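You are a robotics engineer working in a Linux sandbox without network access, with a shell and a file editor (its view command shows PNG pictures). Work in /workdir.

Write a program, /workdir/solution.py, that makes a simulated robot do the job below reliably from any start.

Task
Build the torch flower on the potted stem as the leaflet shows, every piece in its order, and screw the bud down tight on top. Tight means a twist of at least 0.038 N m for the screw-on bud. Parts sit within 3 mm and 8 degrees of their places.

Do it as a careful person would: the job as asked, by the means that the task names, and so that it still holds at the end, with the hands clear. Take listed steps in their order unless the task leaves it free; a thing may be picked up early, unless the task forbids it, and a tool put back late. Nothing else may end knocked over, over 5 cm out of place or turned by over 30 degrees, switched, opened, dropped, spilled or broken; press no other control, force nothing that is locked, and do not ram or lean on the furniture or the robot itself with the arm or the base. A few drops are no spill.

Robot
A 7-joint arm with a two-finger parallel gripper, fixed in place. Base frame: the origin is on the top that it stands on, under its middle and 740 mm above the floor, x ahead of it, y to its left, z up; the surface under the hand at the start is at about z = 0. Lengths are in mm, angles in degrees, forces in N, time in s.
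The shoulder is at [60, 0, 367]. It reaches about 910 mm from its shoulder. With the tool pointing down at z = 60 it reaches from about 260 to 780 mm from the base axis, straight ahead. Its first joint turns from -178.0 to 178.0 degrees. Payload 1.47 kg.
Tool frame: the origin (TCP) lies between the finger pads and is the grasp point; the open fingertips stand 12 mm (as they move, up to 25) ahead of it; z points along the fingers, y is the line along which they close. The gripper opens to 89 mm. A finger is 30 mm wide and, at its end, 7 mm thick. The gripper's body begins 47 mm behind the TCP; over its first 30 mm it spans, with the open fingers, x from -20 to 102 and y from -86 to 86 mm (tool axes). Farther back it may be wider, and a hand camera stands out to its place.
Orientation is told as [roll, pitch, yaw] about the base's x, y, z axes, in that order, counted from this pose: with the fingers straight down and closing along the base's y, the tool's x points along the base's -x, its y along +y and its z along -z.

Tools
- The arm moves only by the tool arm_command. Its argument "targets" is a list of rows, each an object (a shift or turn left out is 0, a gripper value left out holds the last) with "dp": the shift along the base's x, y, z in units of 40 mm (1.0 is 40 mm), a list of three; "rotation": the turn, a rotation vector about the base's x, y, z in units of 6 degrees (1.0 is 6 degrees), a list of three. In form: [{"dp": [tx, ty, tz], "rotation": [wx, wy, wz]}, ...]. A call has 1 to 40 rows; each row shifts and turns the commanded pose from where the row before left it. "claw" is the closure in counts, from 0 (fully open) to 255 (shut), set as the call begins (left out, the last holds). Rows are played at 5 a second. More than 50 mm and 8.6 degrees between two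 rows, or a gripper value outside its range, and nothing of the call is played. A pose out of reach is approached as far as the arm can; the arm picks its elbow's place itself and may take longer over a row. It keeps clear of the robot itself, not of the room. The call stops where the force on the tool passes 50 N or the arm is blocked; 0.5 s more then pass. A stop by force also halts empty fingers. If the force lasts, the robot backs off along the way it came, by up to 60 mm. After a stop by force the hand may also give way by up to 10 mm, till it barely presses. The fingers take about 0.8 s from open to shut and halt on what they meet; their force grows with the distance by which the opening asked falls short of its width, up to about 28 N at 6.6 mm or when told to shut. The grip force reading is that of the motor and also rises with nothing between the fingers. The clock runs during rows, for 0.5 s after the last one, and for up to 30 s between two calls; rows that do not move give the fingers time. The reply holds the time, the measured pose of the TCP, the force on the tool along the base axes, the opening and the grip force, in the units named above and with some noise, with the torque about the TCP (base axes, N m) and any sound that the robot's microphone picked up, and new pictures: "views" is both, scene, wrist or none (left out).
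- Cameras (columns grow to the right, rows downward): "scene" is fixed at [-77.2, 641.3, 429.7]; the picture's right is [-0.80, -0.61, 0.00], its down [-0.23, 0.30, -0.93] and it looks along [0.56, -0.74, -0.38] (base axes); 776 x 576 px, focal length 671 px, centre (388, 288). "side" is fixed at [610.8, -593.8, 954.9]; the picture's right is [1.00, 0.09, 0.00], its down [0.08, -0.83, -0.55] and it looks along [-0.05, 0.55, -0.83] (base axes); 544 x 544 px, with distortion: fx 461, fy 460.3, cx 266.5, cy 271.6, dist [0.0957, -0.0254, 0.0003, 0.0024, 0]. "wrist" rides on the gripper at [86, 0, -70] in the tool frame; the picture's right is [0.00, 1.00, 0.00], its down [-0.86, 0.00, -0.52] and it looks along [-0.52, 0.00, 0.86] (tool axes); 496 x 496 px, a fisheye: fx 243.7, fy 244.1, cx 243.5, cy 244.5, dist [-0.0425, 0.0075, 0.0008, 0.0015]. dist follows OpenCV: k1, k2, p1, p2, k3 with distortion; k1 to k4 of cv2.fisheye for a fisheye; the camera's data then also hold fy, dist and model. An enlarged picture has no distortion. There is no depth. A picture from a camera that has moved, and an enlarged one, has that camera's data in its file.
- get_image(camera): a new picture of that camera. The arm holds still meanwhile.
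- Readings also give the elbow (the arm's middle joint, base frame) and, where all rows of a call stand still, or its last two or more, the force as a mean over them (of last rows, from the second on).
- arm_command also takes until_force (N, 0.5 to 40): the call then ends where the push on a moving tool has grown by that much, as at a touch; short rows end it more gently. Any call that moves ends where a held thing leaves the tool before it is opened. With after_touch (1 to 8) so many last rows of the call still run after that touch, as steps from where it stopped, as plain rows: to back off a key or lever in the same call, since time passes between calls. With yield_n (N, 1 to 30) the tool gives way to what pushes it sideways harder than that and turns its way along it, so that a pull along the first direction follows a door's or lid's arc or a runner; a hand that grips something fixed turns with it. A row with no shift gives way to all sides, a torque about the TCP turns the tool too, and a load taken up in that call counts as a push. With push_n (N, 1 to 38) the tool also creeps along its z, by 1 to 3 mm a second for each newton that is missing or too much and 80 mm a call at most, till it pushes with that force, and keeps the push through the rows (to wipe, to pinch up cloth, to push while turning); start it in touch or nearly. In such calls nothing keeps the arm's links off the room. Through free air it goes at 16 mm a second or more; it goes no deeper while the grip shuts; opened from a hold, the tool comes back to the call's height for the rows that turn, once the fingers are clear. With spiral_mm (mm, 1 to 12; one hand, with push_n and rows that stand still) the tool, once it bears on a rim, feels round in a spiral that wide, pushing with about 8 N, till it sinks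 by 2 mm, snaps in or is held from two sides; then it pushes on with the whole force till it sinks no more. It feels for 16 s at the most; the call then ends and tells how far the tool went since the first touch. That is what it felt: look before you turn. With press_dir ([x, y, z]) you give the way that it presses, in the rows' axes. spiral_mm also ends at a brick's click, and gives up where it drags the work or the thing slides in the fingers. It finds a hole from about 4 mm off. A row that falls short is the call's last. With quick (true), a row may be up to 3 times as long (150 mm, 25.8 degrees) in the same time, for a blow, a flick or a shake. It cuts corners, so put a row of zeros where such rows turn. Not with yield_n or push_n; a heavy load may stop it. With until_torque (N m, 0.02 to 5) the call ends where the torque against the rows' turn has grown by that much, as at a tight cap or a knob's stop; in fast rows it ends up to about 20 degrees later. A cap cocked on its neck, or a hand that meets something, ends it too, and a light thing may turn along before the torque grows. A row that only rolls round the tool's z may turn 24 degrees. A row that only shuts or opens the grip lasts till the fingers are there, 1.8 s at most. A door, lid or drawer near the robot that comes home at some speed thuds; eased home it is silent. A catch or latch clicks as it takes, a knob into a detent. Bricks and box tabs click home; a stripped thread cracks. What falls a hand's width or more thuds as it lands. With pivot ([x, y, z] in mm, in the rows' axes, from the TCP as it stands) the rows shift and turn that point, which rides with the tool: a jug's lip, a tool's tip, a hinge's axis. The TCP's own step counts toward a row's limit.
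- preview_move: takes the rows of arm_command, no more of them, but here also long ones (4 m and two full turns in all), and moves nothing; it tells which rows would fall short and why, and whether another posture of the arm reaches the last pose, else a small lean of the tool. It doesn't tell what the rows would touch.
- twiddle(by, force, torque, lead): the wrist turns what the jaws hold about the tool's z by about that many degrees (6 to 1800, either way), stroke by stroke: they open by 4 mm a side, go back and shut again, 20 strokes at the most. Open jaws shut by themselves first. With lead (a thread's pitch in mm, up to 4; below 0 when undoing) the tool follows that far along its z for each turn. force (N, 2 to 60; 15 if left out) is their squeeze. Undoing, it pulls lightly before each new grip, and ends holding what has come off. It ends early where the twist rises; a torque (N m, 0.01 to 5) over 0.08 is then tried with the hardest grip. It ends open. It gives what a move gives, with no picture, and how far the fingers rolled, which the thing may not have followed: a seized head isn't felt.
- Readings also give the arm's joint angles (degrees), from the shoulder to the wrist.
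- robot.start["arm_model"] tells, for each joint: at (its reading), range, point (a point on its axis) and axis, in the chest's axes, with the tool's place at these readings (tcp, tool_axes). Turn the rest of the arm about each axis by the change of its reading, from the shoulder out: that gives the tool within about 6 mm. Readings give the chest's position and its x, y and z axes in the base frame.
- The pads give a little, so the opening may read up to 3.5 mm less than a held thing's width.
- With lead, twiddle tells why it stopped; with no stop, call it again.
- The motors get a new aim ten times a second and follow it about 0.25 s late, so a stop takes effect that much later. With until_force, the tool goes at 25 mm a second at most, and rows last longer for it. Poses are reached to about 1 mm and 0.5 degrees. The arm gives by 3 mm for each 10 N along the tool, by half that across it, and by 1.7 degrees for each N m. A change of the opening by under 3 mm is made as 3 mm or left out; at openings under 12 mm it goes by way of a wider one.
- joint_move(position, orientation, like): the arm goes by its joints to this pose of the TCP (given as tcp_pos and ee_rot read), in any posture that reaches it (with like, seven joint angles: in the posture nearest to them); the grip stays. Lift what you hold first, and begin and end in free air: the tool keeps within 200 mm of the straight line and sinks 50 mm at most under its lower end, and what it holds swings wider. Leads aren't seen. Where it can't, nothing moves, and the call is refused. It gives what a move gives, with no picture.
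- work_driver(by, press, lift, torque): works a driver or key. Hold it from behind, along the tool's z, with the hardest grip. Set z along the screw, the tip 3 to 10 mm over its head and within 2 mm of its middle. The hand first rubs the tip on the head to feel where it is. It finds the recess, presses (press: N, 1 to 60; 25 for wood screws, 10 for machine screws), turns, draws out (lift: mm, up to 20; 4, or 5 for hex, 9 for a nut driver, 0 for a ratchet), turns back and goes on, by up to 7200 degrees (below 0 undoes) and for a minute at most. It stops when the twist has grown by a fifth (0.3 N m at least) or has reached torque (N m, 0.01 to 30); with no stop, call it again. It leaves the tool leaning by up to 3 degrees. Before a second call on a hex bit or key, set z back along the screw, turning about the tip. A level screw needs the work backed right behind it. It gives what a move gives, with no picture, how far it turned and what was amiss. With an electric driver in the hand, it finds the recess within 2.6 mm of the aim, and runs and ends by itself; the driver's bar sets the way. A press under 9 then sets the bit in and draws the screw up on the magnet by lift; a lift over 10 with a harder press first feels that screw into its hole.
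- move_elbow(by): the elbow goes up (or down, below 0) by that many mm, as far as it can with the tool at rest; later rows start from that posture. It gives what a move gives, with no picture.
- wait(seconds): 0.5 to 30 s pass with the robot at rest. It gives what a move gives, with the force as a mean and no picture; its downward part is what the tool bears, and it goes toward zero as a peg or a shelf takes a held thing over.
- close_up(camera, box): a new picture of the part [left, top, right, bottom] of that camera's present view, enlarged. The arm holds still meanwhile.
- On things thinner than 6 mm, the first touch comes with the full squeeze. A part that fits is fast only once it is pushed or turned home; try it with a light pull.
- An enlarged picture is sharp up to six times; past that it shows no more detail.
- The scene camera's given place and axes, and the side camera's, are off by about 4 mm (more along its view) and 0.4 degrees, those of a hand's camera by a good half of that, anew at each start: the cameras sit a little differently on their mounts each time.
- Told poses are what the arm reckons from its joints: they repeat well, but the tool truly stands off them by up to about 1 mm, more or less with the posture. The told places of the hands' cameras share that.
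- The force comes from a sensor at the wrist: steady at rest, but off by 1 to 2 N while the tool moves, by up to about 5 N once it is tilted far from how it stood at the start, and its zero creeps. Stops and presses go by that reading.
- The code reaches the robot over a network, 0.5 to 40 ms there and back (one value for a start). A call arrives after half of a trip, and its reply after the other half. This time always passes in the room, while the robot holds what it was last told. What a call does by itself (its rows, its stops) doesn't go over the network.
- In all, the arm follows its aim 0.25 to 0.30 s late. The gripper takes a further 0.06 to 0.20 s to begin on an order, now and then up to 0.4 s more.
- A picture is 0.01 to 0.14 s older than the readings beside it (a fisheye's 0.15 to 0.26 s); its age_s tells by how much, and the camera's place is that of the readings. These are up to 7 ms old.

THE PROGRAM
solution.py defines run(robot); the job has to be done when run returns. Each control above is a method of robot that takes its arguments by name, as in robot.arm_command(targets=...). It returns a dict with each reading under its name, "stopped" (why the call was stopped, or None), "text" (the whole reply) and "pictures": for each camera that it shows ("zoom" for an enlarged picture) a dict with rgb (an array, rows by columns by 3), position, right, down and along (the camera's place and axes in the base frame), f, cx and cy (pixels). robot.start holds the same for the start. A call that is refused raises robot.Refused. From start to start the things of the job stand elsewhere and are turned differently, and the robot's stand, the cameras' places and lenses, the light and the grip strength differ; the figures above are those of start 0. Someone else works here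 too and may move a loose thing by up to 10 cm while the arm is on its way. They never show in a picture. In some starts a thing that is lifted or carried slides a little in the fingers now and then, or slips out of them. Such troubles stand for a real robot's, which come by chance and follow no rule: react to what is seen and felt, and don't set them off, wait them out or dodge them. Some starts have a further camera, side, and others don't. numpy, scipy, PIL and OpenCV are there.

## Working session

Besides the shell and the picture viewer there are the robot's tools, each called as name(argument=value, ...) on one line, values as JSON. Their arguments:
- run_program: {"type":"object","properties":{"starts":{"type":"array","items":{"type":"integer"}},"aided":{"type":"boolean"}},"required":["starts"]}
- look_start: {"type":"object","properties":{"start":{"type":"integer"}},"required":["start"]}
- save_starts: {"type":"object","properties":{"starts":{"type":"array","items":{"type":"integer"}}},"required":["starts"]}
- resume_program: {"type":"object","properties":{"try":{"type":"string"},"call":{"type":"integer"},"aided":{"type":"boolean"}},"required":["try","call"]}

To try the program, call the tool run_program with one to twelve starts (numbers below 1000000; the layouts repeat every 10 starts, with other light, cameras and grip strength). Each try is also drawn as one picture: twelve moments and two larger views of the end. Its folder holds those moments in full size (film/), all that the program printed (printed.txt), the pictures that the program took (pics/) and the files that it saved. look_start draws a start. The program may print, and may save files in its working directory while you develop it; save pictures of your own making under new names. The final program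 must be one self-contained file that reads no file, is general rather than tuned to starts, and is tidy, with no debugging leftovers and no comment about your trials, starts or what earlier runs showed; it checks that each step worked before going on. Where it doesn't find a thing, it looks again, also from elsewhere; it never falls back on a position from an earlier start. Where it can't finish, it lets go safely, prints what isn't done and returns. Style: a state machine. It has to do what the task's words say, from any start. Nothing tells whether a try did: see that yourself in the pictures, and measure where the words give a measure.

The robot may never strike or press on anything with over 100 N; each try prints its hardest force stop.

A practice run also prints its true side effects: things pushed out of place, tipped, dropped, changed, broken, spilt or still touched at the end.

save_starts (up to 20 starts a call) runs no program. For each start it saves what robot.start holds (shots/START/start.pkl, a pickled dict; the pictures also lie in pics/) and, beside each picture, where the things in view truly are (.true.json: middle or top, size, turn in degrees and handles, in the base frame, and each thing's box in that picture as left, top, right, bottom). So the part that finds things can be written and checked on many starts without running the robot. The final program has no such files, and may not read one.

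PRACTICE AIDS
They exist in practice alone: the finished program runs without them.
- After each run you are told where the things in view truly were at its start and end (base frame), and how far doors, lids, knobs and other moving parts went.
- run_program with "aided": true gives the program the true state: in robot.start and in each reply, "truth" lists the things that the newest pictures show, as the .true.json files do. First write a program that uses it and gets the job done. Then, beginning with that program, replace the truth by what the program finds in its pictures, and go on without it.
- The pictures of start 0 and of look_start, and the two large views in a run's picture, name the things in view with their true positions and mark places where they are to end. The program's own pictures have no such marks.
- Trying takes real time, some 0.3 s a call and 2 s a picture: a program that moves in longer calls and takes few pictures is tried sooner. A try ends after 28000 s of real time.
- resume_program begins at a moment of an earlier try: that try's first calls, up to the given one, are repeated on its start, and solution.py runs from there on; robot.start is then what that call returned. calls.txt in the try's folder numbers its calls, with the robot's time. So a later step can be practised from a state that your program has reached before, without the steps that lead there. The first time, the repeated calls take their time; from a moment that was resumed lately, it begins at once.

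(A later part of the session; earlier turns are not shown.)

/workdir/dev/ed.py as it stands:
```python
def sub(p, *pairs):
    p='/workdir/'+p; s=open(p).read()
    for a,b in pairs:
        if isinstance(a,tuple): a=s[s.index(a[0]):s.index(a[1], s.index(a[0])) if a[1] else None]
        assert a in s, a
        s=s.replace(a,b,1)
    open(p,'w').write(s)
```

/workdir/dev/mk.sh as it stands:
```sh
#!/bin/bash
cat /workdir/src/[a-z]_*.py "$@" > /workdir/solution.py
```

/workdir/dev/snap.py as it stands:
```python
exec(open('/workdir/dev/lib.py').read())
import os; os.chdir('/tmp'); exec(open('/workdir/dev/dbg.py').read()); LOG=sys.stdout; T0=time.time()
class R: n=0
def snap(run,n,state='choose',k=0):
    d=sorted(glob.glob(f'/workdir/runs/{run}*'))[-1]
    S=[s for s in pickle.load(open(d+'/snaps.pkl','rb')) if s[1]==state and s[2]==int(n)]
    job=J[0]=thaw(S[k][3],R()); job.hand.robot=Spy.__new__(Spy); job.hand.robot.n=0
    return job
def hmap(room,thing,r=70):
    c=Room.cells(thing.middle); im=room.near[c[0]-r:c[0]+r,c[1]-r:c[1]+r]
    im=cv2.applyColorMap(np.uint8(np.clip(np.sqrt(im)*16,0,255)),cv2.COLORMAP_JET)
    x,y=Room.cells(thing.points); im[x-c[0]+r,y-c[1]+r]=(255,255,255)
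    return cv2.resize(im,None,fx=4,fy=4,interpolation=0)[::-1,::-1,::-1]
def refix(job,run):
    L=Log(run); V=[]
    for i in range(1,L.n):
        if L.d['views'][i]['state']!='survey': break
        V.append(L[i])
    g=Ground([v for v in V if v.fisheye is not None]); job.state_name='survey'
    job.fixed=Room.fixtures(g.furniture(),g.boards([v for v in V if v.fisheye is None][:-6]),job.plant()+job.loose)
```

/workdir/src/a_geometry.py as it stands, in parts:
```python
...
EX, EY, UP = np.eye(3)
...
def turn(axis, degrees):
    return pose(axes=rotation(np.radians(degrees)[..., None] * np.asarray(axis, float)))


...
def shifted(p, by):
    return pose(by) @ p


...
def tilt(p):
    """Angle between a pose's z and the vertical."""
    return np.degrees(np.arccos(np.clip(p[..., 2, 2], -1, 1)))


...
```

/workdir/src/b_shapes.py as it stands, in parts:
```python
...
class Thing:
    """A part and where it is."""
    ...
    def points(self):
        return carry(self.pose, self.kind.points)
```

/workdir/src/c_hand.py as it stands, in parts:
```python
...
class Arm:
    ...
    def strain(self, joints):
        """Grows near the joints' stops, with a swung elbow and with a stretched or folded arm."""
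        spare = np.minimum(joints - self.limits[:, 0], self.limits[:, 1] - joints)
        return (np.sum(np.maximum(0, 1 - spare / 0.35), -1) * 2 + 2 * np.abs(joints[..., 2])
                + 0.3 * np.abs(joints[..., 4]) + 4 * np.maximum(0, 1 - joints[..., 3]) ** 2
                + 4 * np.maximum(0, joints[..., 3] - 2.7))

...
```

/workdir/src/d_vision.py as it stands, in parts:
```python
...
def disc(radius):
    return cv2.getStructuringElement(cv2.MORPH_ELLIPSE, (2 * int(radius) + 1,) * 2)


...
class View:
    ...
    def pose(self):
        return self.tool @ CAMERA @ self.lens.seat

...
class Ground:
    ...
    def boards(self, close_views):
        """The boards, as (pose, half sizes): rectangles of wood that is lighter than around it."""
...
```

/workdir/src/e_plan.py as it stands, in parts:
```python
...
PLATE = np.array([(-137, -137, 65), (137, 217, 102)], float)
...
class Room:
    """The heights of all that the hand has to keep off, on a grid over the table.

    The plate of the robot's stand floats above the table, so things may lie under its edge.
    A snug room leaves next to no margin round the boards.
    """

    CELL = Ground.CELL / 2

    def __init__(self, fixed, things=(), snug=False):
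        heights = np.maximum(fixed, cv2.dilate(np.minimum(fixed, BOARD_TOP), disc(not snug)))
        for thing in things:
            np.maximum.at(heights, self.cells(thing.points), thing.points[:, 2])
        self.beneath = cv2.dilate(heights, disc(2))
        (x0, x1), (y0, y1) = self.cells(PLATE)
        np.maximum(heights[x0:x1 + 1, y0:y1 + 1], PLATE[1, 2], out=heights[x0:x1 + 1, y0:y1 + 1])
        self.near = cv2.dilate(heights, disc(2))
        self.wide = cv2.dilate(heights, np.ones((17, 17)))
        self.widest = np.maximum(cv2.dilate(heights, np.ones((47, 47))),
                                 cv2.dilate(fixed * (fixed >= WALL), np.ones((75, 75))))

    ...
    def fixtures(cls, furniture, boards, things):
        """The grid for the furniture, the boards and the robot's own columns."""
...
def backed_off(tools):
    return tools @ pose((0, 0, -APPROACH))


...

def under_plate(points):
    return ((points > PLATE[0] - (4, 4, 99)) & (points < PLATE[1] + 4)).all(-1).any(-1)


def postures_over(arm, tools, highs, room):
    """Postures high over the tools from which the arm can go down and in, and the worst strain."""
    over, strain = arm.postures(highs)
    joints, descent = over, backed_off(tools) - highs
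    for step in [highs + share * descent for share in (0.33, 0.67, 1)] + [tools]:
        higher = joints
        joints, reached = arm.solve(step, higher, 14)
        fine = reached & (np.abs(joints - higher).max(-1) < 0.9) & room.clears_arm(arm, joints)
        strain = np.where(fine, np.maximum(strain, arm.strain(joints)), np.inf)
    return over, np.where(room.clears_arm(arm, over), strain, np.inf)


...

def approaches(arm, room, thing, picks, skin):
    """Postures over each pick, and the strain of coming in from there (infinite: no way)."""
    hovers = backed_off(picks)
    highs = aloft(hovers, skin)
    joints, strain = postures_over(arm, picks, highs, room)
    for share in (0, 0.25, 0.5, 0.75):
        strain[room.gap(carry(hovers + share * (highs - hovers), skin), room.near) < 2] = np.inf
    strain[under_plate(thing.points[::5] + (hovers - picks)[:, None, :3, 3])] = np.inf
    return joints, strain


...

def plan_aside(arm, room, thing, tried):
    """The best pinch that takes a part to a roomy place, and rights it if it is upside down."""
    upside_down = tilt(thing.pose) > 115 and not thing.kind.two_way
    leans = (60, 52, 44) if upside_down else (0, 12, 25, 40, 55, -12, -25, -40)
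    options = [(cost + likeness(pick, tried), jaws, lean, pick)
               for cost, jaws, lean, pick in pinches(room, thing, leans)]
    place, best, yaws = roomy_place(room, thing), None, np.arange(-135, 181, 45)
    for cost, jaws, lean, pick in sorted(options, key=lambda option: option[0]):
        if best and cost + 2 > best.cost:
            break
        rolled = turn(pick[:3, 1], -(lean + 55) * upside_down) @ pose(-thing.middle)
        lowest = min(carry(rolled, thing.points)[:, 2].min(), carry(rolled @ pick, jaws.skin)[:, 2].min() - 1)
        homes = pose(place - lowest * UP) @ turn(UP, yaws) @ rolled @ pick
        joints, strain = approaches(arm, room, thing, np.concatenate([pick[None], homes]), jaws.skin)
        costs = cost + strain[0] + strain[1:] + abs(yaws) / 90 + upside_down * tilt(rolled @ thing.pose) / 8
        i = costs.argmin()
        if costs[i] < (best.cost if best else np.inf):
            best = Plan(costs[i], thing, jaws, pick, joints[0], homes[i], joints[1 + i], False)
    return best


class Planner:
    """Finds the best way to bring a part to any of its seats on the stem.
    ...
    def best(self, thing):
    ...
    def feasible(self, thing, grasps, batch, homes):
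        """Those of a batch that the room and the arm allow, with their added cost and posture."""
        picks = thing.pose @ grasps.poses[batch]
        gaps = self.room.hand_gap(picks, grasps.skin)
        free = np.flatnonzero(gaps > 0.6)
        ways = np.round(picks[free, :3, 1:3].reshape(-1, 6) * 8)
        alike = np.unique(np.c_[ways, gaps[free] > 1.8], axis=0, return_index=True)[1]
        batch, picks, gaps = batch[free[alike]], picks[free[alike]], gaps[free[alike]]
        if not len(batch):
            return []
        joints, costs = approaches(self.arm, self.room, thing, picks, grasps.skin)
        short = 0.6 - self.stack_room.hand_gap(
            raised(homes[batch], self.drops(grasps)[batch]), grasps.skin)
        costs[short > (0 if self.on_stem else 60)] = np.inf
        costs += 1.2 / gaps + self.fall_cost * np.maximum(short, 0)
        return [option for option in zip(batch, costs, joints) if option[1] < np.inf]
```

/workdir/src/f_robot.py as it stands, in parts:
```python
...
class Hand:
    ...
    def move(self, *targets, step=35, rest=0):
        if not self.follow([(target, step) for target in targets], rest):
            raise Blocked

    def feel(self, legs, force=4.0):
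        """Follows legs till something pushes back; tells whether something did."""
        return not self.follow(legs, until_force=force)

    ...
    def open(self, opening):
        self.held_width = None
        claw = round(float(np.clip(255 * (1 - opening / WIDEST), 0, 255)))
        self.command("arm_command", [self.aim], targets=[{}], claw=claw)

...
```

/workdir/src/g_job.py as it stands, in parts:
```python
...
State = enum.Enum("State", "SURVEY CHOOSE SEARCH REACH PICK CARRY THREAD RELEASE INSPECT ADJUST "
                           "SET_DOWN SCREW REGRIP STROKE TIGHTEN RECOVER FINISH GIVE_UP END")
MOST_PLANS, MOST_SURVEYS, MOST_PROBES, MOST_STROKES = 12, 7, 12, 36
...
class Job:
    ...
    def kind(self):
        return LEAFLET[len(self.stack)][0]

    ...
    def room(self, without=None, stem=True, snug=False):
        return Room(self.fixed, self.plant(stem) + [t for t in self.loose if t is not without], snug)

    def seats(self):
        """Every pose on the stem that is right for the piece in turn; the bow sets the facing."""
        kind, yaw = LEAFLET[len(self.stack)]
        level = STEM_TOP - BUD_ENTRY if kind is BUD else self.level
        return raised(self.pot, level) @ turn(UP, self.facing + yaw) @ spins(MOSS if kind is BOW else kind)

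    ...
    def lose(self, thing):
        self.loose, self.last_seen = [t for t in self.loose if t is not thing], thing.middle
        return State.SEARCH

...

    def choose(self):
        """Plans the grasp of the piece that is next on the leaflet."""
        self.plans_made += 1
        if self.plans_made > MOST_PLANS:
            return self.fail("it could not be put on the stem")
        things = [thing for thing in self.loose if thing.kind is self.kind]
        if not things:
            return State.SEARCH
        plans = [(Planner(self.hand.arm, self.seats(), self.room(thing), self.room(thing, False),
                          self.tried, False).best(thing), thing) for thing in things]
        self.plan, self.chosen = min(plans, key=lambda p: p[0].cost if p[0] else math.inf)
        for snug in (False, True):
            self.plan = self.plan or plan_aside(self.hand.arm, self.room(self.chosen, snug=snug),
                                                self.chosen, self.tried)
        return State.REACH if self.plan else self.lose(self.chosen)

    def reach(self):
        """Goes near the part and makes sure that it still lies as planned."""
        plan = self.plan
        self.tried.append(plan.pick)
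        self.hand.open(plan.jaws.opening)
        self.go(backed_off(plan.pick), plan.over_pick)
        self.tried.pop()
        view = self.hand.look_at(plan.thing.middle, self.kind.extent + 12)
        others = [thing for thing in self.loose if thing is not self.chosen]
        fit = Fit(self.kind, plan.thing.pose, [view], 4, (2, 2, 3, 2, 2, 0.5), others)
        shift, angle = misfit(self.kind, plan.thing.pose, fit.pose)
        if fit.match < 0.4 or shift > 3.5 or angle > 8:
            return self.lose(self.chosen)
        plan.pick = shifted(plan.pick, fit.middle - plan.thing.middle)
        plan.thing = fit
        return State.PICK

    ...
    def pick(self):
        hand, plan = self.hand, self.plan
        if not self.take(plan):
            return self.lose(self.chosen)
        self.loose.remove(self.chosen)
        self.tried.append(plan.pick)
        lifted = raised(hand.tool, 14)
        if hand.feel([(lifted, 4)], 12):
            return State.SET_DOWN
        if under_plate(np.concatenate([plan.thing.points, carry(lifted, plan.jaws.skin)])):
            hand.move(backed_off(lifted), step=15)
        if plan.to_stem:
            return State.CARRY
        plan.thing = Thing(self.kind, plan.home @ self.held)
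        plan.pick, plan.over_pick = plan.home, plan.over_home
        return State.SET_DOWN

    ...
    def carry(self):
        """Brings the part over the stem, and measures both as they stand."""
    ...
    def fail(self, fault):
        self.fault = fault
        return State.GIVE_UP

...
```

```bash
cd /workdir && cat > /tmp/e.py <<'E'
exec(open('dev/ed.py').read())
sub('src/e_plan.py',
("""    A snug room leaves next to no margin round the boards.
""","""    A snug room leaves next to no margins: the fingertips may just touch.
"""),
("""        self.beneath = cv2.dilate(heights, disc(2))
""","""        self.beneath = cv2.dilate(heights, disc(2 - snug)) - 1.5 * snug
"""),
("""        self.near = cv2.dilate(heights, disc(2))
""","""        self.near = cv2.dilate(heights, disc(2 - snug)) - 1.5 * snug
"""),
(("def under_plate(points):","def postures_over("),
'''def way_out(points):
    """The shortest level shift that takes points from under the plate of the robot's stand."""
    low, high = PLATE[0] - (4, 4, 99), PLATE[1] + 4
    covered = points[((points > low) & (points < high)).all(1)]
    if not len(covered):
        return 0 * UP
    return min([*np.diag(low - covered.max(0))[:2], *np.diag(high - covered.min(0))[:2]], key=norm)


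'''),
("def approaches(arm, room, thing, picks, skin):","def approaches(arm, room, picks, skin):"),
("""    strain[under_plate(thing.points[::5] + (hovers - picks)[:, None, :3, 3])] = np.inf
""",""),
("approaches(arm, room, thing, np.conc","approaches(arm, room, np.conc"),
("approaches(self.arm, self.room, thing, picks,","approaches(self.arm, self.room, picks,"),
('''def plan_aside(arm, room, thing, tried):
    """The best pinch that takes a part to a roomy place, and rights it if it is upside down."""
    upside_down = tilt(thing.pose) > 115 and not thing.kind.two_way
''','''def plan_aside(arm, room, thing, tried, right_it):
    """The best pinch that takes a part to a roomy place, and may right it if it is upside down."""
    upside_down = right_it and tilt(thing.pose) > 115 and not thing.kind.two_way
'''),
)
sub('src/g_job.py',
(("    def choose(self):","    def reach(self):"),
'''    def plans(self, things):
        """Lists of plans for any of some parts, from the most to the least wanted sort."""
        arm, tried = self.hand.arm, self.tried
        for snug in (False, True):
            rooms = [(thing, self.room(thing, True, snug), self.room(thing, False, snug)) for thing in things]
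            yield [Planner(arm, self.seats(), *both, tried, False).best(thing) for thing, *both in rooms]
            yield [plan_aside(arm, room, thing, tried, True) for thing, room, _ in rooms]
        yield [plan_aside(arm, room, thing, tried, False) for thing, room, _ in rooms]

    def choose(self):
        """Plans the grasp of the piece that is next on the leaflet."""
        self.plans_made += 1
        if self.plans_made > MOST_PLANS:
            return self.fail("it could not be put on the stem")
        things = [thing for thing in self.loose if thing.kind is self.kind]
        if not things:
            return State.SEARCH
        plans = next(filter(any, self.plans(things)), None)
        if plans is None:
            return self.lose(things[0])
        self.plan, self.chosen = min(zip(plans, things), key=lambda p: p[0].cost if p[0] else math.inf)
        return State.REACH

'''),
("""        if hand.feel([(lifted, 4)], 12):
            return State.SET_DOWN
        if under_plate(np.concatenate([plan.thing.points, carry(lifted, plan.jaws.skin)])):
            hand.move(backed_off(lifted), step=15)
""","""        out = way_out(np.concatenate([plan.thing.points, carry(lifted, plan.jaws.skin)]))
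        if hand.feel([(lifted, 4), (shifted(lifted, out), 5)], 12):
            return State.SET_DOWN
"""))
E
python /tmp/e.py && bash dev/mk.sh dev/dbg.py && head -30 dev/lib.py && cat > dev/t34.py <<'E'
exec(open('/workdir/dev/snap.py').read())
for a in sys.argv[1:]:
    r,ns=a.split(':')
    for n in ns.split(','):
        job=snap(r,n); job.plan=None
        t0=time.time(); s=job.choose(); print(r,s,f'{time.time()-t0:.0f}s', job.plan and round(180-tilt(job.plan.pick)))
E
python dev/t34.py 030_start68:0
```

```text
import glob,pickle,sys,time,json
for f in sorted(glob.glob('/workdir/src/[a-z]_*.py')): exec(compile(open(f).read(),f,'exec'))
sys.path.insert(0,'/workdir/dev'); from sheet import sheet
np.set_printoptions(precision=2, suppress=True, linewidth=170)
def mkview(l,lens):
    p=l['pic']; told=pose(p['position'],squared_up([p['right'],p['down'],p['along']]))
    v=View(p,told@inverse(CAMERA),l['last']['grip_width'],lens); v.tag=l['tag']; return v
def overlay(v,things,im=None,col=(0,255,255)):
    im=v.rgb.copy() if im is None else im
    for t in things:
        for p in outline(v,t.kind.mesh,t.pose,np.zeros(v.size[::-1],np.uint8))[1]: im[int(round(p[1])),int(round(p[0]))]=col; im[int(round(p[1]))+1,int(round(p[0]))]=col
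    return im
KINDS={k.name:k for k in [MOSS,BOW,LEAVES,SLEEVE,CALYX,LARGE_WHORL,MEDIUM_WHORL,SMALL_WHORL,WIDE_CUP,MEDIUM_CUP,NARROW_CUP,BUD,POT,STEM]}
class Log:
    def __init__(s,name):
        d=glob.glob(f'/workdir/runs/{name}*')[-1]; s.d=pickle.load(open(d+'/log.pkl','rb')); s.lens=Lens(); s.lens.seat=s.d['seat']; s.lens.cast=s.d['cast']; s.c={}
        s.n=len(s.d['views']); s.fits=s.d['fits']
    def __getitem__(s,i):
        if i not in s.c:
            r=s.d['views'][i]; v=View({**r['pic'],'rgb':cv2.imdecode(r['pic']['rgb'],1)},r['tool'],r['opening'],s.lens); v.id=i; v.truth=r['truth']; v.state=r['state']; s.c[i]=v
        return s.c[i]
    def wide(s,i): return s.d['views'][i]['pic'].get('model')=='fisheye'
    def showfits(s,ids,out='/workdir/v/a.png',cols=4,size=400):
        ims=[];lab=[]
        for i in ids:
            f=s.fits[i]
            for j in f['views']:
                k=KINDS[f['kind']]
                im=overlay(s[j],[Thing(k,f['guess'])],col=(0,0,255)); ims.append(overlay(s[j],[Thing(k,f['pose'])],im)); lab.append(f"#{i} v{j} {f['kind']} {f['match']:.2f}")
        sheet(ims,out,cols,size,lab)
CHOOSE 0 moss disc real 0s
  plan cost 13.8 lean -36 wtilt 35 contact 3.0 drop 0 brush 0.0 width 54 pick [55.2, 242.8, 44.1]
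030_start68 State.REACH 6s 35
```

```bash
cd /workdir && cat > dev/t43.py <<'E'
# parts near the stand's plate and far out, in an otherwise empty room
exec(open('/workdir/dev/snap.py').read())
LOG=open('/dev/null','w'); rng=np.random.default_rng(1)
spots=[(-60,235),(0,215),(55,215),(110,200),(150,150),(150,100),(170,60),(190,0),(160,-90),(130,-130),(90,-150),(30,-170),(-40,-190),(-150,-250),(850,0),(600,640),(0,-800)]
print(spots)
for n in map(int,sys.argv[1].split(',')):
    job=snap('030_start60',n); kind=job.kind; out=[]
    for x,y in spots:
        job.fixed=Room.fixtures(np.zeros((520,520),np.float32),[(pose((x,y,0)),np.array([120,140]))],[])
        t=Thing(kind,pose((x,y,18))@turn(UP,rng.uniform(0,360))); job.loose=[t]; job.plan=None; job.plans_made=0; job.tried=[]; job.choose()
        out.append('--' if not job.plan else f"{job.plan.cost:.0f}" if job.plan.to_stem else 'a')
    print(kind.name[:10].ljust(10),' '.join(o.rjust(3) for o in out),flush=True)
E
(timeout 560 python dev/t43.py 0,1,2,3,6 > /tmp/a.txt 2>&1 &) ; timeout 560 python dev/t43.py 7,9,10,12,13 > /tmp/b.txt 2>&1; cat /tmp/a.txt; tail -n +2 /tmp/b.txt
```

```text
[(-60, 235), (0, 215), (55, 215), (110, 200), (150, 150), (150, 100), (170, 60), (190, 0), (160, -90), (130, -130), (90, -150), (30, -170), (-40, -190), (-150, -250), (850, 0), (600, 640), (0, -800)]
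moss disc   15  --  --  --   a  12  12  12  12  13  15  14  14  11  10  10  10
ribbon bow   a  --  --  --   a  10  10  12  15   a  12  12  14   9   8   9   8
leaf pair    8  --  --   a   9  10  13  13  11   a  13  16  14   8  10   8   7
stem sleev   7  --  --  --   8   9   8   8   8  14   8   8   8   7   6   5   5
large whor   9   a   a   a  12  12  11  11  12  --  11  10  10   8   7   7   7
small whor  13   a   a   a  --  14  13  13  14  --  14  12  10   9   9   9   9
wide petal   a  13   a  --  14   a  14  14  13  13   a  13   6   4   4   4   4
narrow pet   7  16  15  --  14  15  15  14  15  15  14  14   6   5   5   5   5
screw-on b   4  12  14  --   6  12  12  12  12  12  11  10   4   2   2   3   2
```

run_program(starts=[78,76,77], aided=true)

```text
start 78: the program ran to its end; ended at 1178 s after 844 calls; force stops 0; side effects: none; picture: runs/031_start78/film.png
truly, at the start (base frame, mm): weighted stem pot middle [417.0, 282.0, 118.0], turned 7.0 degrees; moss disc middle [55.0, 235.0, 23.0], turned 0.0 degrees; ribbon bow middle [257.0, 329.0, 14.0], turned -37.0 degrees; leaf pair middle [75.0, 440.0, 26.0], turned 0.0 degrees; stem sleeve middle [189.0, 417.0, 26.0], turned 148.0 degrees; leaf pair middle [75.0, 375.0, 26.0], turned 0.0 degrees; stem sleeve middle [258.0, 239.0, 8.0], turned 101.0 degrees; calyx middle [137.0, 305.0, 24.0], turned 0.0 degrees; large whorl middle [726.0, 418.0, 26.0], turned 0.0 degrees; medium whorl middle [509.0, 405.0, 18.0], turned 7.0 degrees; small whorl middle [735.0, 285.0, 29.0], turned 0.0 degrees; wide petal cup middle [625.0, 310.0, 35.0], turned 0.0 degrees; medium petal cup middle [575.0, 234.0, 35.0], turned -81.0 degrees; narrow petal cup middle [717.0, 165.0, 16.0], turned -8.0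 degrees; screw-on bud middle [267.0, 414.0, 12.0], turned -123.0 degrees
truly, at the end (base frame, mm): weighted stem pot middle [416.0, 283.0, 118.0], turned 4.0 degrees; moss disc middle [416.0, 283.0, 46.0], turned -33.0 degrees; ribbon bow middle [415.0, 282.0, 57.0], turned 160.0 degrees; leaf pair middle [416.0, 283.0, 71.0], turned 160.0 degrees; stem sleeve middle [416.0, 284.0, 85.0], turned 177.0 degrees; leaf pair middle [416.0, 283.0, 101.0], turned -109.0 degrees; stem sleeve middle [416.0, 283.0, 114.0], turned 18.0 degrees; calyx middle [415.0, 282.0, 128.0], turned -127.0 degrees; large whorl middle [414.0, 285.0, 142.0], turned 137.0 degrees; medium whorl middle [418.0, 282.0, 157.0], turned -43.0 degrees; small whorl middle [416.0, 284.0, 176.0], turned 35.0 degrees; wide petal cup middle [416.0, 284.0, 196.0], turned 1.0 degrees; medium petal cup middle [415.0, 284.0, 212.0], turned 84.0 degrees; narrow petal cup middle [417.0, 283.0, 227.0], turned -31.0 degrees; screw-on bud middle [416.0, 283.0, 254.0], turned 126.0 degrees; greenery board middle [115.0, 335.0, 13.0], turned 0.0 degrees
0:survey choose reach pick carry thread release inspect; 4:choose reach pick carry thread release inspect adjust release inspect; 11:choose reach pick carry SLIPPED search choose reach pick carry thread release inspect; 12:choose reach pick carry thread release inspect adjust release inspect; 13:choose reach pick carry thread release inspect screw regrip stroke regrip stroke regrip stroke regrip stroke regrip stroke regrip stroke regrip stroke regrip stroke regrip stroke regrip stroke regrip tighten regrip tighten inspect finish

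start 76: the program ran to its end; ended at 1206 s after 899 calls; force stops 0; side effects: none; picture: runs/031_start76/film.png
truly, at the start (base frame, mm): weighted stem pot middle [346.0, -337.0, 118.0], turned -69.0 degrees; moss disc middle [177.0, -43.0, 23.0], turned -81.0 degrees; ribbon bow middle [196.0, -241.0, 15.0], turned -107.0 degrees; leaf pair middle [393.0, 53.0, 26.0], turned 87.0 degrees; stem sleeve middle [299.0, -129.0, 26.0], turned 13.0 degrees; leaf pair middle [338.0, -144.0, 27.0], turned 101.0 degrees; stem sleeve middle [437.0, -258.0, 8.0], turned 32.0 degrees; calyx middle [314.0, 18.0, 24.0], turned -49.0 degrees; large whorl middle [418.0, -726.0, 26.0], turned -90.0 degrees; medium whorl middle [423.0, -585.0, 26.0], turned -90.0 degrees; small whorl middle [290.0, -765.0, 29.0], turned -106.0 degrees; wide petal cup middle [310.0, -625.0, 35.0], turned -90.0 degrees; medium petal cup middle [245.0, -560.0, 35.0], turned -90.0 degrees; narrow petal cup middle [153.0, -710.0, 17.0], turned 130.0 degrees; screw-on bud middle [263.0, -250.0, 12.0], turned 46.0 degrees; greenery board middle [285.0, -86.0, 13.0], turned -81.0 degrees
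truly, at the end (base frame, mm): weighted stem pot middle [350.0, -340.0, 118.0], turned -99.0 degrees; moss disc middle [350.0, -341.0, 46.0], turned -145.0 degrees; ribbon bow middle [351.0, -338.0, 57.0], turned -14.0 degrees; leaf pair middle [350.0, -340.0, 101.0], turned -108.0 degrees; stem sleeve middle [350.0, -341.0, 114.0], turned -60.0 degrees; leaf pair middle [349.0, -340.0, 71.0], turned 164.0 degrees; stem sleeve middle [350.0, -340.0, 85.0], turned -15.0 degrees; calyx middle [352.0, -341.0, 128.0], turned -15.0 degrees; large whorl middle [353.0, -339.0, 142.0], turned 16.0 degrees; medium whorl middle [348.0, -340.0, 157.0], turned 147.0 degrees; small whorl middle [349.0, -341.0, 176.0], turned 98.0 degrees; wide petal cup middle [349.0, -341.0, 196.0], turned -175.0 degrees; medium petal cup middle [350.0, -340.0, 212.0], turned 28.0 degrees; narrow petal cup middle [350.0, -340.0, 227.0], turned 79.0 degrees; screw-on bud middle [350.0, -340.0, 254.0], turned -77.0 degrees; greenery board middle [285.0, -86.0, 13.0], turned -81.0 degrees
0:survey choose reach pick carry thread release inspect; 5:choose reach search choose search survey choose reach pick carry thread release inspect; 6:choose reach pick carry thread release inspect adjust release inspect; 9:choose reach pick carry thread release inspect adjust release inspect; 13:choose reach pick set_down search choose reach pick carry thread release inspect screw regrip stroke regrip stroke regrip stroke regrip stroke regrip stroke regrip stroke regrip stroke regrip stroke regrip stroke regrip stroke regrip tighten regrip tighten regrip tighten regrip tighten inspect finish

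start 77: the program ran to its end; ended at 1430 s after 1145 calls; force stops 0; side effects: none; picture: runs/031_start77/film.png
truly, at the start (base frame, mm): weighted stem pot middle [502.0, -104.0, 118.0], turned -128.0 degrees; moss disc middle [191.0, 83.0, 23.0], turned -29.0 degrees; ribbon bow middle [332.0, 288.0, 10.0], turned -29.0 degrees; leaf pair middle [309.0, 252.0, 26.0], turned -29.0 degrees; stem sleeve middle [198.0, 175.0, 26.0], turned -3.0 degrees; leaf pair middle [277.0, 195.0, 26.0], turned -29.0 degrees; stem sleeve middle [180.0, 206.0, 8.0], turned 131.0 degrees; calyx middle [339.0, -5.0, 24.0], turned 128.0 degrees; large whorl middle [804.0, -223.0, 26.0], turned -44.0 degrees; medium whorl middle [706.0, -123.0, 26.0], turned -44.0 degrees; small whorl middle [697.0, -378.0, 29.0], turned 32.0 degrees; wide petal cup middle [597.0, -166.0, 35.0], turned -40.0 degrees; medium petal cup middle [534.0, -262.0, 35.0], turned 171.0 degrees; narrow petal cup middle [593.0, -406.0, 17.0], turned -44.0 degrees; screw-on bud middle [455.0, 99.0, 12.0], turned -146.0 degrees; greenery board middle [292.0, 141.0, 13.0], turned -29.0 degrees
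truly, at the end (base frame, mm): weighted stem pot middle [502.0, -104.0, 118.0], turned -128.0 degrees; moss disc middle [502.0, -104.0, 46.0], turned -82.0 degrees; ribbon bow middle [502.0, -106.0, 57.0], turned 153.0 degrees; leaf pair middle [502.0, -104.0, 71.0], turned 154.0 degrees; stem sleeve middle [502.0, -104.0, 85.0], turned 71.0 degrees; leaf pair middle [502.0, -104.0, 101.0], turned 63.0 degrees; stem sleeve middle [502.0, -104.0, 114.0], turned 153.0 degrees; calyx middle [504.0, -104.0, 128.0], turned 4.0 degrees; large whorl middle [499.0, -104.0, 142.0], turned -180.0 degrees; medium whorl middle [502.0, -102.0, 157.0], turned 103.0 degrees; small whorl middle [502.0, -104.0, 176.0], turned -94.0 degrees; wide petal cup middle [503.0, -104.0, 196.0], turned -7.0 degrees; medium petal cup middle [502.0, -104.0, 212.0], turned -161.0 degrees; narrow petal cup middle [501.0, -104.0, 227.0], turned 177.0 degrees; screw-on bud middle [456.0, 97.0, 12.0], turned -159.0 degrees
Traceback (most recent call last):
  File "solution.py", line 2217, in run
    job.run(first)
    ~~~~~~~^^^^^^^
  File "solution.py", line 1633, in run
    state = getattr(self, state.name.lower())()
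  File "solution.py", line 2192, in outer
    try: r = inner(self)
             ~~~~~^^^^^^
  File "solution.py", line 1726, in survey
    if not self.find_pot(ground, tiles + wide):
           ~~~~~~~~~~~~~^^^^^^^^^^^^^^^^^^^^^^
  File "solution.py", line 1739, in find_pot
    fit = Fit(POT, guess, closest(views, guess[:3, 3] + 30 * UP)[:8], 6, upright_fit(10), flower)
  File "solution.py", line 2157, in fit
    say(f'  fit#{len(FITS) - 1} {kind.name} {self.match:.2f} moved {f1(self.middle - Thing(kind, guess).middle)} {angle_between(guess, self.pose):.1f}deg', true_err(self, views[-1].truth))
                                                                                                                                                                           ~~~~~^^^^
IndexError: list index out of range
0:survey choose reach pick carry thread release inspect; 2:choose reach pick carry BLOCKED recover set_down search choose reach pick carry thread release inspect; 13:choose reach pick carry thread set_down search choose reach pick carry thread set_down search choose reach pick carry set_down survey choose reach pick carry set_down survey choose reach pick carry thread set_down search choose reach pick carry set_down survey INDEXERROR
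```

```bash
cd /workdir && cat dev/lg.py; python dev/lg.py 031_start77 "CHOOSE 13" "SURVEY 13" c | cut -c1-220 | head -120
```

```text
import sys,re,glob
f=sorted(glob.glob(f'/workdir/runs/{sys.argv[1]}*'))[-1]+'/log.txt'
a=sys.argv[2] if len(sys.argv)>2 else '.'; b=sys.argv[3] if len(sys.argv)>3 else 'ZZZ'; calls=len(sys.argv)>4
on=False; out=[]; cur=''
for l in open(f):
    l=l.rstrip()
    if on and re.search(b,l): break
    if re.search(a,l): on=True
    if not on: continue
    l=re.sub(r' joints allow a turn.*| mean force: \[[^]]*\]|\'targets\': |\'position\': |, \'like\': \[[^]]*\]|\'| real \d+s|; the commanded pose.*','',l)
    l=l.replace('the force on the tool changed by as much as was asked','force').replace('until_force: ','uf').replace('stopped in ','').replace(', ',',')
    if l.startswith('   c'):
        if not calls and ' ! ' not in l: continue
        if not (calls and sys.argv[4]=='j'): l=re.sub(r' \[-?\d+(,-?\d+){6}\]','',l)
    m=re.match(r'  fit#\d+ (.*?) (\d\.\d\d) ',l)
    if m and out:
        p=re.match(r'  fit#\d+ (.*?) (\d\.\d\d) ',out[-1])
        if p and p.group(1)==m.group(1):
            if float(m.group(2))>float(p.group(2)): out[-1]=l
            continue
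    out.append(l[:190])
s=''
for l in out:
    if re.match(r'[A-Z_]+ \d',l):
        s+=('\n'+l if l.startswith('CHOOSE') else ' |'+l.split()[0])
    else: s+='\n'+l
print(s)

CHOOSE 13 screw-on bud
  plan cost 5.1 lean 90 wtilt 9 contact 18.0 drop 0 brush 0.0 width 26.4 pick [455.0,95.1,32.3] |REACH
   c600 832s arm_c {1,claw: 145} [491.3,-44.6,290.2] F [0.2,-0.5,0.2] T 0.03 w 38.8
   c601 834s joint {[452.5,87.8,290.0]} [452.6,87.8,290.0] F [0.5,-0.4,0.2] T 0.03 w 38.8
   c602 836s arm_c {9} [452.6,87.8,76.6] F [0.4,-0.2,0.0] T 0.02 w 38.8
  fit#243 screw-on bud 0.98 moved [-0.1,0.5,-0.1] 0.4deg err[0.8,0.3,-0.9] tilt 97.1/97 |PICK
   c604 837s arm_c {1} [452.7,88.0,76.8] F [0.5,-0.4,0.1] T 0.02 w 38.8
   c605 840s arm_c {15,uf4.0} [455.3,95.3,31.9] F [0.5,-0.3,0.0] T 0.02 w 38.8
   c606 842s arm_c {1,claw: 255} [455.0,95.2,31.6] F [0.4,-0.2,0.0] T 0.02 w 23.6
   c607 843s arm_c {5,uf12} [455.3,95.7,45.3] F [0.2,-0.1,0.1] T 0.01 w 23.6 |CARRY
   c608 846s arm_c {8} [455.0,95.2,296.4] F [0.1,0.0,0.4] T 0.0 w 23.6
   !REFUSED joint_move {[536.6,-118.3,323.9]} it found no way there; nothing moved
   c609 854s arm_c {37} [536.1,-117.9,323.6] F [-0.3,-0.5,-0.3] T -0.04 w 23.6
   c610 855s arm_c {3} [536.3,-117.8,323.7] F [-0.3,-0.6,-0.2] T -0.05 w 23.6
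  fit#244 screw-on bud 0.97 moved [0.4,-0.4,-0.2] 1.6deg err[0.4,0.7,-0.2] tilt 2.0/2
   c613 857s arm_c {6} [449.3,-229.2,322.8] F [-0.2,-0.5,-0.3] T -0.03 w 23.6
  fit#245 stem 0.96 moved [-0.9,-3.8,-0.1] 0.0deg err[-0.2,-3.1] |THREAD
   c615 859s arm_c {7} [505.3,-128.2,271.0] F [-0.2,-0.5,0.0] T -0.02 w 23.6
   c616 861s arm_c {8,uf3.5} [505.4,-127.9,265.5] F [-0.2,-0.4,0.4] T -0.02 w 23.6 ! row 7: force
   c617 862s arm_c {2} [505.4,-127.8,271.1] F [-0.2,-0.3,-0.4] T -0.03 w 23.6
  fit#246 screw-on bud 0.98 moved [0.0,-0.1,0.0] 0.2deg err[0.2,0.8,0.2] tilt 0.3/0
   c619 863s arm_c {3} [506.4,-126.9,271.0] F [-0.3,-0.5,-0.3] T -0.04 w 23.6
   c620 865s arm_c {8,uf3.5} [506.5,-127.0,265.4] F [-0.4,-0.5,0.3] T -0.04 w 23.6 ! row 6: force
   c621 866s arm_c {2} [506.4,-126.7,271.2] F [-0.2,-0.6,-0.5] T -0.03 w 23.6
  fit#247 screw-on bud 0.98 moved [0.0,-0.1,0.2] 0.3deg err[0.5,0.4,0.5] tilt 0.4/0
   c623 867s arm_c {3} [504.2,-129.1,271.2] F [-0.1,-0.7,-0.4] T -0.03 w 23.6
   c624 869s arm_c {8,uf3.5} [503.9,-129.1,265.5] F [-0.4,-0.4,0.7] T -0.05 w 23.6 ! row 7: force
   c625 870s arm_c {2} [504.0,-128.8,270.3] F [-0.5,-0.6,-0.4] T -0.08 w 23.6
  fit#248 screw-on bud 0.98 moved [0.0,-0.1,0.1] 0.3deg err[0.2,0.4,0.0] tilt 0.5/0
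   c627 871s arm_c {3} [507.6,-127.1,271.1] F [-0.2,-0.7,-0.3] T -0.04 w 23.6
   c628 873s arm_c {8,uf3.5} [507.4,-127.3,265.5] F [-0.2,-0.6,0.8] T -0.02 w 23.6 ! row 6: force
   c629 874s arm_c {2} [507.4,-127.3,271.0] F [-0.2,-0.5,-0.3] T -0.03 w 23.6
  fit#249 screw-on bud 0.98 moved [0.0,-0.1,0.1] 0.3deg err[0.6,0.9,0.5] tilt 0.2/0
   c631 875s arm_c {3} [507.6,-124.9,271.3] F [-0.4,-0.5,-0.2] T -0.06 w 23.6
   c632 877s arm_c {8,uf3.5} [507.5,-125.2,265.6] F [-0.1,-0.4,0.6] T -0.03 w 23.6 ! row 6: force
   c633 878s arm_c {2} [507.4,-125.2,271.0] F [0.0,-0.4,-0.4] T -0.01 w 23.6
  fit#250 screw-on bud 0.98 moved [0.0,-0.1,0.0] 0.3deg err[0.7,1.1,0.5] tilt 0.3/0
   c635 879s arm_c {3} [503.7,-126.9,270.8] F [0.0,-0.7,-0.3] T 0.0 w 23.6
   c636 881s arm_c {8,uf3.5} [503.5,-126.8,265.6] F [-0.1,-0.6,0.5] T -0.02 w 23.6 ! row 6: force
   c637 882s arm_c {2} [503.5,-126.8,271.0] F [-0.3,-0.8,-0.5] T -0.06 w 23.6
  fit#251 screw-on bud 0.97 moved [-0.0,-0.1,0.0] 0.4deg err[0.7,0.3,0.4] tilt 0.3/0
   c639 883s arm_c {3} [505.6,-129.4,270.8] F [-0.5,-0.5,-0.5] T -0.07 w 23.6
   c640 885s arm_c {8,uf3.5} [505.7,-130.0,265.9] F [-0.2,-0.5,0.5] T -0.02 w 23.6 ! row 6: force
   c641 886s arm_c {2} [505.5,-130.0,271.1] F [-0.2,-0.7,-0.3] T -0.03 w 23.6
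  fit#252 screw-on bud 0.95 moved [-0.0,-0.0,0.0] 0.4deg err[0.8,0.9,0.5] tilt 0.3/0
   c643 887s arm_c {3} [504.6,-124.2,270.6] F [-0.4,-0.6,-0.2] T -0.06 w 23.6
   c644 889s arm_c {8,uf3.5} [505.8,-123.9,264.7] F [0.5,-0.3,-0.5] T -0.05 w 23.6 ! row 7: force
   c645 890s arm_c {2} [504.7,-124.7,271.3] F [0.1,-0.7,0.0] T 0.02 w 23.6
  fit#253 screw-on bud 0.97 moved [0.0,-0.0,0.0] 0.4deg err[0.8,0.1,0.7] tilt 0.3/0
   c647 891s arm_c {3} [502.4,-129.6,271.2] F [-0.2,-0.4,-0.3] T -0.03 w 23.6
   c648 893s arm_c {8,uf3.5} [502.2,-129.4,265.8] F [-0.4,-0.7,0.8] T -0.06 w 23.6 ! row 7: force
   c649 894s arm_c {2} [502.3,-129.3,270.8] F [-0.4,-0.7,-0.3] T -0.07 w 23.6
  fit#254 screw-on bud 0.97 moved [0.0,-0.0,0.0] 0.4deg err[0.4,0.5,0.4] tilt 0.4/0
   c651 895s arm_c {3} [508.7,-126.0,270.5] F [-0.4,-0.8,-0.2] T -0.07 w 23.6
   c652 897s arm_c {8,uf3.5} [508.8,-125.9,266.0] F [-0.4,-0.7,0.7] T -0.06 w 23.6 ! row 6: force
   c653 898s arm_c {2} [508.9,-126.0,270.8] F [-0.4,-0.4,-0.4] T -0.05 w 23.6
  fit#255 screw-on bud 0.98 moved [0.0,-0.0,0.1] 0.5deg err[1.1,-0.1,0.4] tilt 0.4/0
   c655 900s arm_c {3} [508.6,-128.9,271.0] F [-0.3,-0.5,-0.5] T -0.04 w 23.6
   c656 901s arm_c {8,uf3.5} [508.4,-129.1,265.8] F [-0.2,-0.5,0.6] T -0.03 w 23.6 ! row 6: force
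   c657 902s arm_c {2} [508.2,-128.9,270.7] F [-0.4,-0.6,-0.4] T -0.06 w 23.6
  fit#256 screw-on bud 0.98 moved [0.0,-0.0,0.0] 0.5deg err[0.6,0.7,0.5] tilt 0.4/0
   c659 904s arm_c {3} [501.6,-126.6,270.5] F [-0.1,-0.7,-0.5] T -0.02 w 23.6
   c660 905s arm_c {8,uf3.5} [502.8,-126.7,265.8] F [-0.2,-0.6,0.7] T -0.04 w 23.6 ! row 6: force
   c661 906s arm_c {2} [502.2,-126.3,270.0] F [-0.2,-0.5,-0.3] T -0.03 w 23.6
  fit#257 screw-on bud 0.97 moved [0.0,-0.0,-0.0] 0.5deg err[0.4,0.6,0.7] tilt 0.5/0 |SET_DOWN
   c663 907s arm_c {2} [502.5,-126.6,323.9] F [-0.1,-0.6,-0.5] T -0.02 w 23.6
   c664 910s joint {[490.7,19.9,309.5]} [490.8,19.9,309.7] F [0.1,-0.4,-0.3] T -0.01 w 23.6
   c665 913s joint {[452.3,88.5,295.0]} [452.3,88.5,294.8] F [0.3,-0.4,0.0] T 0.03 w 23.6
   c666 915s arm_c {8} [452.2,88.3,101.8] F [0.4,-0.3,0.0] T 0.03 w 23.6
   c667 918s arm_c {9,uf4.0} [454.8,94.6,57.7] F [0.4,-0.3,0.1] T 0.03 w 23.6
   c668 921s arm_c {14,uf4.0} [455.3,94.7,31.4] F [0.5,0.0,1.0] T 0.03 w 23.6
   c669 922s arm_c {1,claw: 145} [455.2,94.7,31.3] F [0.7,0.0,0.2] T 0.04 w 38.4
   c670 924s arm_c {4} [452.8,87.8,76.3] F [0.7,-0.1,0.7] T 0.03 w 38.4 |SEARCH
   c671 925s arm_c {1,claw: 255} [452.8,87.7,76.3] F [0.5,-0.4,0.2] T 0.03 w 0.0
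   c672 927s arm_c {7} [452.0,87.4,289.6] F [0.6,-0.3,-0.1] T 0.04 w 0.0
   c673 929s joint {[467.6,-15.3,290.4]} [467.5,-15.2,290.6] F [0.2,-0.3,0.2] T 0.05 w 0.0
   c674 930s arm_c {3} [467.6,-15.0,290.7] F [0.2,-0.4,0.2] T 0.05 w 0.0
   c677 932s joint {[456.0,97.7,290.1]} [455.9,97.6,290.6] F [0.6,-0.6,-0.2] T 0.07 w 0.0
   c678 933s arm_c {3} [455.9,97.5,290.5] F [0.6,-0.5,0.0] T 0.07 w 0.0
   c682 934s joint {[413.3,203.0,290.1]} [413.2,203.2,290.4] F [0.5,-0.3,0.2] T 0.05 w 0.0
   c683 935s arm_c {3} [413.4,203.1,290.4] F [0.5,-0.3,0.2] T 0.06 w 0.0
  found screw-on bud 1.00 [456.5,98.4,11.3] err[0.5,-0.6,-0.7] tilt 97.2/97  0.4s
CHOOSE 13 screw-on bud
  plan cost 11.1 lean 80 wtilt 19 contact 17.2 drop 0 brush 0.0 width 26.4 pick [459.6,98.3,33.3] |REACH
   c687 938s arm_c {1,claw: 145} [413.4,203.0,290.4] F [0.4,-0.3,0.3] T 0.05 w 38.1
   c688 940s joint {[469.1,87.5,292.2]} [469.8,87.2,292.7] F [0.5,-0.2,0.0] T 0.03 w 38.1
   c689 942s arm_c {9} [469.1,87.7,75.9] F [0.4,-0.6,0.2] T 0.01 w 38.1
  fit#260 screw-on bud 1.00 moved [-0.3,0.1,0.1] 0.4deg err[0.2,-0.5,-0.6] tilt 97.1/97 |PICK
   c691 943s arm_c {1} [469.0,87.7,76.1] F [0.4,-0.5,0.1] T 0.02 w 38.1
   c692 947s arm_c {15,uf4.0} [458.8,98.8,32.8] F [0.6,-0.5,0.0] T 0.03 w 38.1
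   c693 948s arm_c {1,claw: 255} [458.8,98.7,32.7] F [0.5,-0.5,0.0] T 0.02 w 23.6
   c694 950s arm_c {5,uf12} [458.8,99.0,47.2] F [0.5,-0.2,0.1] T 0.04 w 23.6 |CARRY
   c695 952s arm_c {8} [458.3,98.5,297.1] F [0.3,-0.2,0.0] T 0.01 w 23.6
   !REFUSED joint_move {[536.8,-119.4,310.2]} it found no way there; nothing moved
   c696 960s arm_c {36} [536.7,-119.4,310.6] F [0.0,-0.4,-0.5] T 0.0 w 23.6
   c697 961s arm_c {3} [536.7,-119.5,310.4] F [0.0,-0.5,-0.4] T -0.01 w 23.6
  fit#261 screw-on bud 0.98 moved [0.0,-0.1,0.2] 1.2deg err[0.7,0.3,0.7] tilt 1.0/2
   c700 963s arm_c {5} [463.0,-205.0,309.9] F [0.1,-0.3,-0.1] T 0.0 w 23.6
  fit#262 stem 0.83 moved [-2.9,-0.6,-0.0] 0.0deg err[-3.1,-3.7] |THREAD
   c702 965s arm_c {6} [505.1,-127.9,268.3] F [0.0,-0.3,-0.4] T 0.01 w 23.6
   c703 966s arm_c {8,uf3.5} [505.1,-127.9,262.9] F [0.1,-0.5,0.6] T 0.01 w 23.6 ! row 7: force
   c704 967s arm_c {2} [505.3,-128.2,268.0] F [0.1,-0.6,-0.5] T 0.01 w 23.6
  fit#263 screw-on bud 0.94 moved [0.1,-0.2,0.1] 0.3deg err[0.0,0.4,0.5] tilt 0.3/0
   c706 969s arm_c {3} [505.4,-129.5,267.9] F [0.0,-0.5,-0.5] T 0.01 w 23.6
   c707 970s arm_c {8,uf3.5} [505.1,-129.2,262.7] F [0.1,-0.6,0.6] T 0.02 w 23.6 ! row 6: force
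   c708 972s arm_c {2} [505.2,-129.0,268.0] F [0.1,-0.4,-0.3] T 0.02 w 23.6
  fit#264 screw-on bud 0.94 moved [0.1,-0.1,0.2] 0.2deg err[0.1,0.4,0.4] tilt 0.3/0
   c710 973s arm_c {3} [504.1,-126.5,267.8] F [0.1,-0.5,-0.4] T 0.01 w 23.6
   c711 974s arm_c {8,uf3.5} [504.2,-126.6,263.1] F [0.0,-0.3,0.6] T 0.01 w 23.6 ! row 6: force
   c712 976s arm_c {2} [504.0,-126.6,268.1] F [0.1,-0.4,-0.3] T 0.0 w 23.6
  fit#265 screw-on bud 0.94 moved [-0.0,-0.1,0.1] 0.3deg err[-0.1,0.9,0.5] tilt 0.2/1
   c714 977s arm_c {3} [505.7,-129.7,267.9] F [0.0,-0.6,-0.3] T -0.01 w 23.6
   c715 978s arm_c {8,uf3.5} [506.3,-129.7,263.0] F [0.1,-0.7,0.8] T 0.02 w 23.6 ! row 6: force
   c716 980s arm_c {2} [506.2,-129.7,268.1] F [0.0,-0.5,-0.2] T -0.01 w 23.6
  fit#266 screw-on bud 0.94 moved [0.0,-0.1,0.0] 0.3deg err[0.3,0.6,0.6] tilt 0.3/1
   c718 981s arm_c {3} [505.0,-130.7,268.0] F [0.0,-0.6,-0.2] T 0.0 w 23.6
   c719 982s arm_c {8,uf3.5} [504.9,-130.9,263.0] F [-0.1,-0.5,0.7] T -0.03 w 23.6 ! row 6: force
   c720 984s arm_c {2} [505.0,-130.5,268.3] F [0.0,-0.6,-0.4] T -0.01 w 23.6
  fit#267 screw-on bud 0.94 moved [0.0,-0.0,0.1] 0.4deg err[0.9,0.5,0.7] tilt 0.2/1
```

```bash
cd /workdir && python dev/lg.py 031_start77 "CHOOSE 2" "SEARCH 2" j | cut -c1-250 | head -60
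```

```text
CHOOSE 2 leaf pair
  plan cost 8.0 lean 62 wtilt 62 contact 5.9 drop 0 brush 0.0 width 16 pick [302.8,262.3,48.3] |REACH
   c181 191s arm_c {1,claw: 183} [489.8,-44.5,290.0] F [0.4,-0.1,0.1] T 0.01 w 24.5 [-15,-14,10,143,1,36,7]
   c182 194s joint {[418.0,180.4,293.9]} [417.5,180.7,293.8] F [0.3,-0.3,-0.1] T -0.01 w 24.5 [26,-4,10,127,-18,68,78]
   c183 196s joint {[282.1,296.1,287.0]} [281.6,296.3,287.2] F [0.2,-0.3,-0.2] T 0.02 w 24.5 [77,18,2,114,-38,100,149]
   c184 198s arm_c {9} [282.2,296.1,69.0] F [0.2,-0.4,-0.3] T 0.01 w 24.5 [76,46,0,110,-39,80,164]
  fit#175 leaf pair 0.99 moved [-0.7,0.1,-0.1] 0.3deg err[-0.7,0.1,-0.1] tilt 0.3/0 yawerr -0.2 |PICK
   c186 199s arm_c {1} [281.2,296.5,69.1] F [0.0,-0.4,-0.4] T 0.04 w 24.5 [76,46,1,110,-39,80,164]
   c187 202s arm_c {15,uf4.0} [301.6,261.8,47.7] F [0.1,-0.4,-0.3] T 0.02 w 24.5 [74,47,-1,115,-42,74,165]
   c188 204s arm_c {1,claw: 255} [301.6,261.8,47.6] F [0.1,-0.4,-0.2] T 0.02 w 15.2 [74,47,-1,115,-42,74,165]
   c189 205s arm_c {5,uf12} [301.6,261.7,61.5] F [0.2,-0.5,-0.5] T 0.03 w 15.2 [74,44,-1,116,-42,75,165] |CARRY
   c190 207s arm_c {7} [300.9,261.3,292.0] F [0.1,-0.5,-0.6] T 0.03 w 15.2 [75,12,0,121,-40,97,148]
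   c191 210s joint {[382.2,224.6,335.0]} [382.6,224.5,334.7] F [-0.1,-0.4,-0.5] T 0.0 w 15.2 [50,16,-1,99,-21,105,75]
   c192 211s joint {[421.6,197.1,344.6]} [400.5,209.6,338.4] F [0.0,-0.4,-0.5] T -0.01 w 15.2 [44,18,-2,95,-16,106,56] ! the arm was blocked (forearm on something outside)
  !EXC Blocked() |RECOVER
   c193 212s arm_c {3} [391.3,214.8,335.5] F [0.1,-0.7,-0.6] T -0.02 w 15.2 [46,19,-1,95,-18,107,63] |SET_DOWN
   c194 213s arm_c {1} [391.4,214.6,339.7] F [0.0,-0.7,-0.5] T -0.02 w 15.2 [46,18,-1,95,-18,108,63]
   c195 215s joint {[281.5,295.8,291.8]} [281.4,295.9,291.8] F [-0.1,-0.3,-0.5] T 0.05 w 15.2 [76,17,3,114,-38,101,149]
   c196 217s arm_c {8} [281.6,295.7,94.2] F [0.3,-0.3,-0.5] T 0.01 w 15.2 [76,42,0,112,-39,82,162]
   c197 220s arm_c {9,uf4.0} [302.7,261.2,73.7] F [0.2,-0.4,-0.6] T 0.02 w 15.2 [74,42,-2,117,-42,76,164]
   c198 223s arm_c {13,uf4.0} [302.3,261.4,48.4] F [0.1,-0.3,-0.3] T 0.03 w 15.2 [74,47,-2,115,-42,74,165]
   c199 224s arm_c {1,claw: 183} [302.2,261.4,48.3] F [0.1,-0.2,-0.3] T 0.03 w 25.1 [74,47,-2,115,-42,74,165]
   c200 225s arm_c {4} [281.2,295.9,68.8] F [0.0,-0.2,-0.4] T 0.03 w 25.1 [76,46,0,110,-39,80,163]
```

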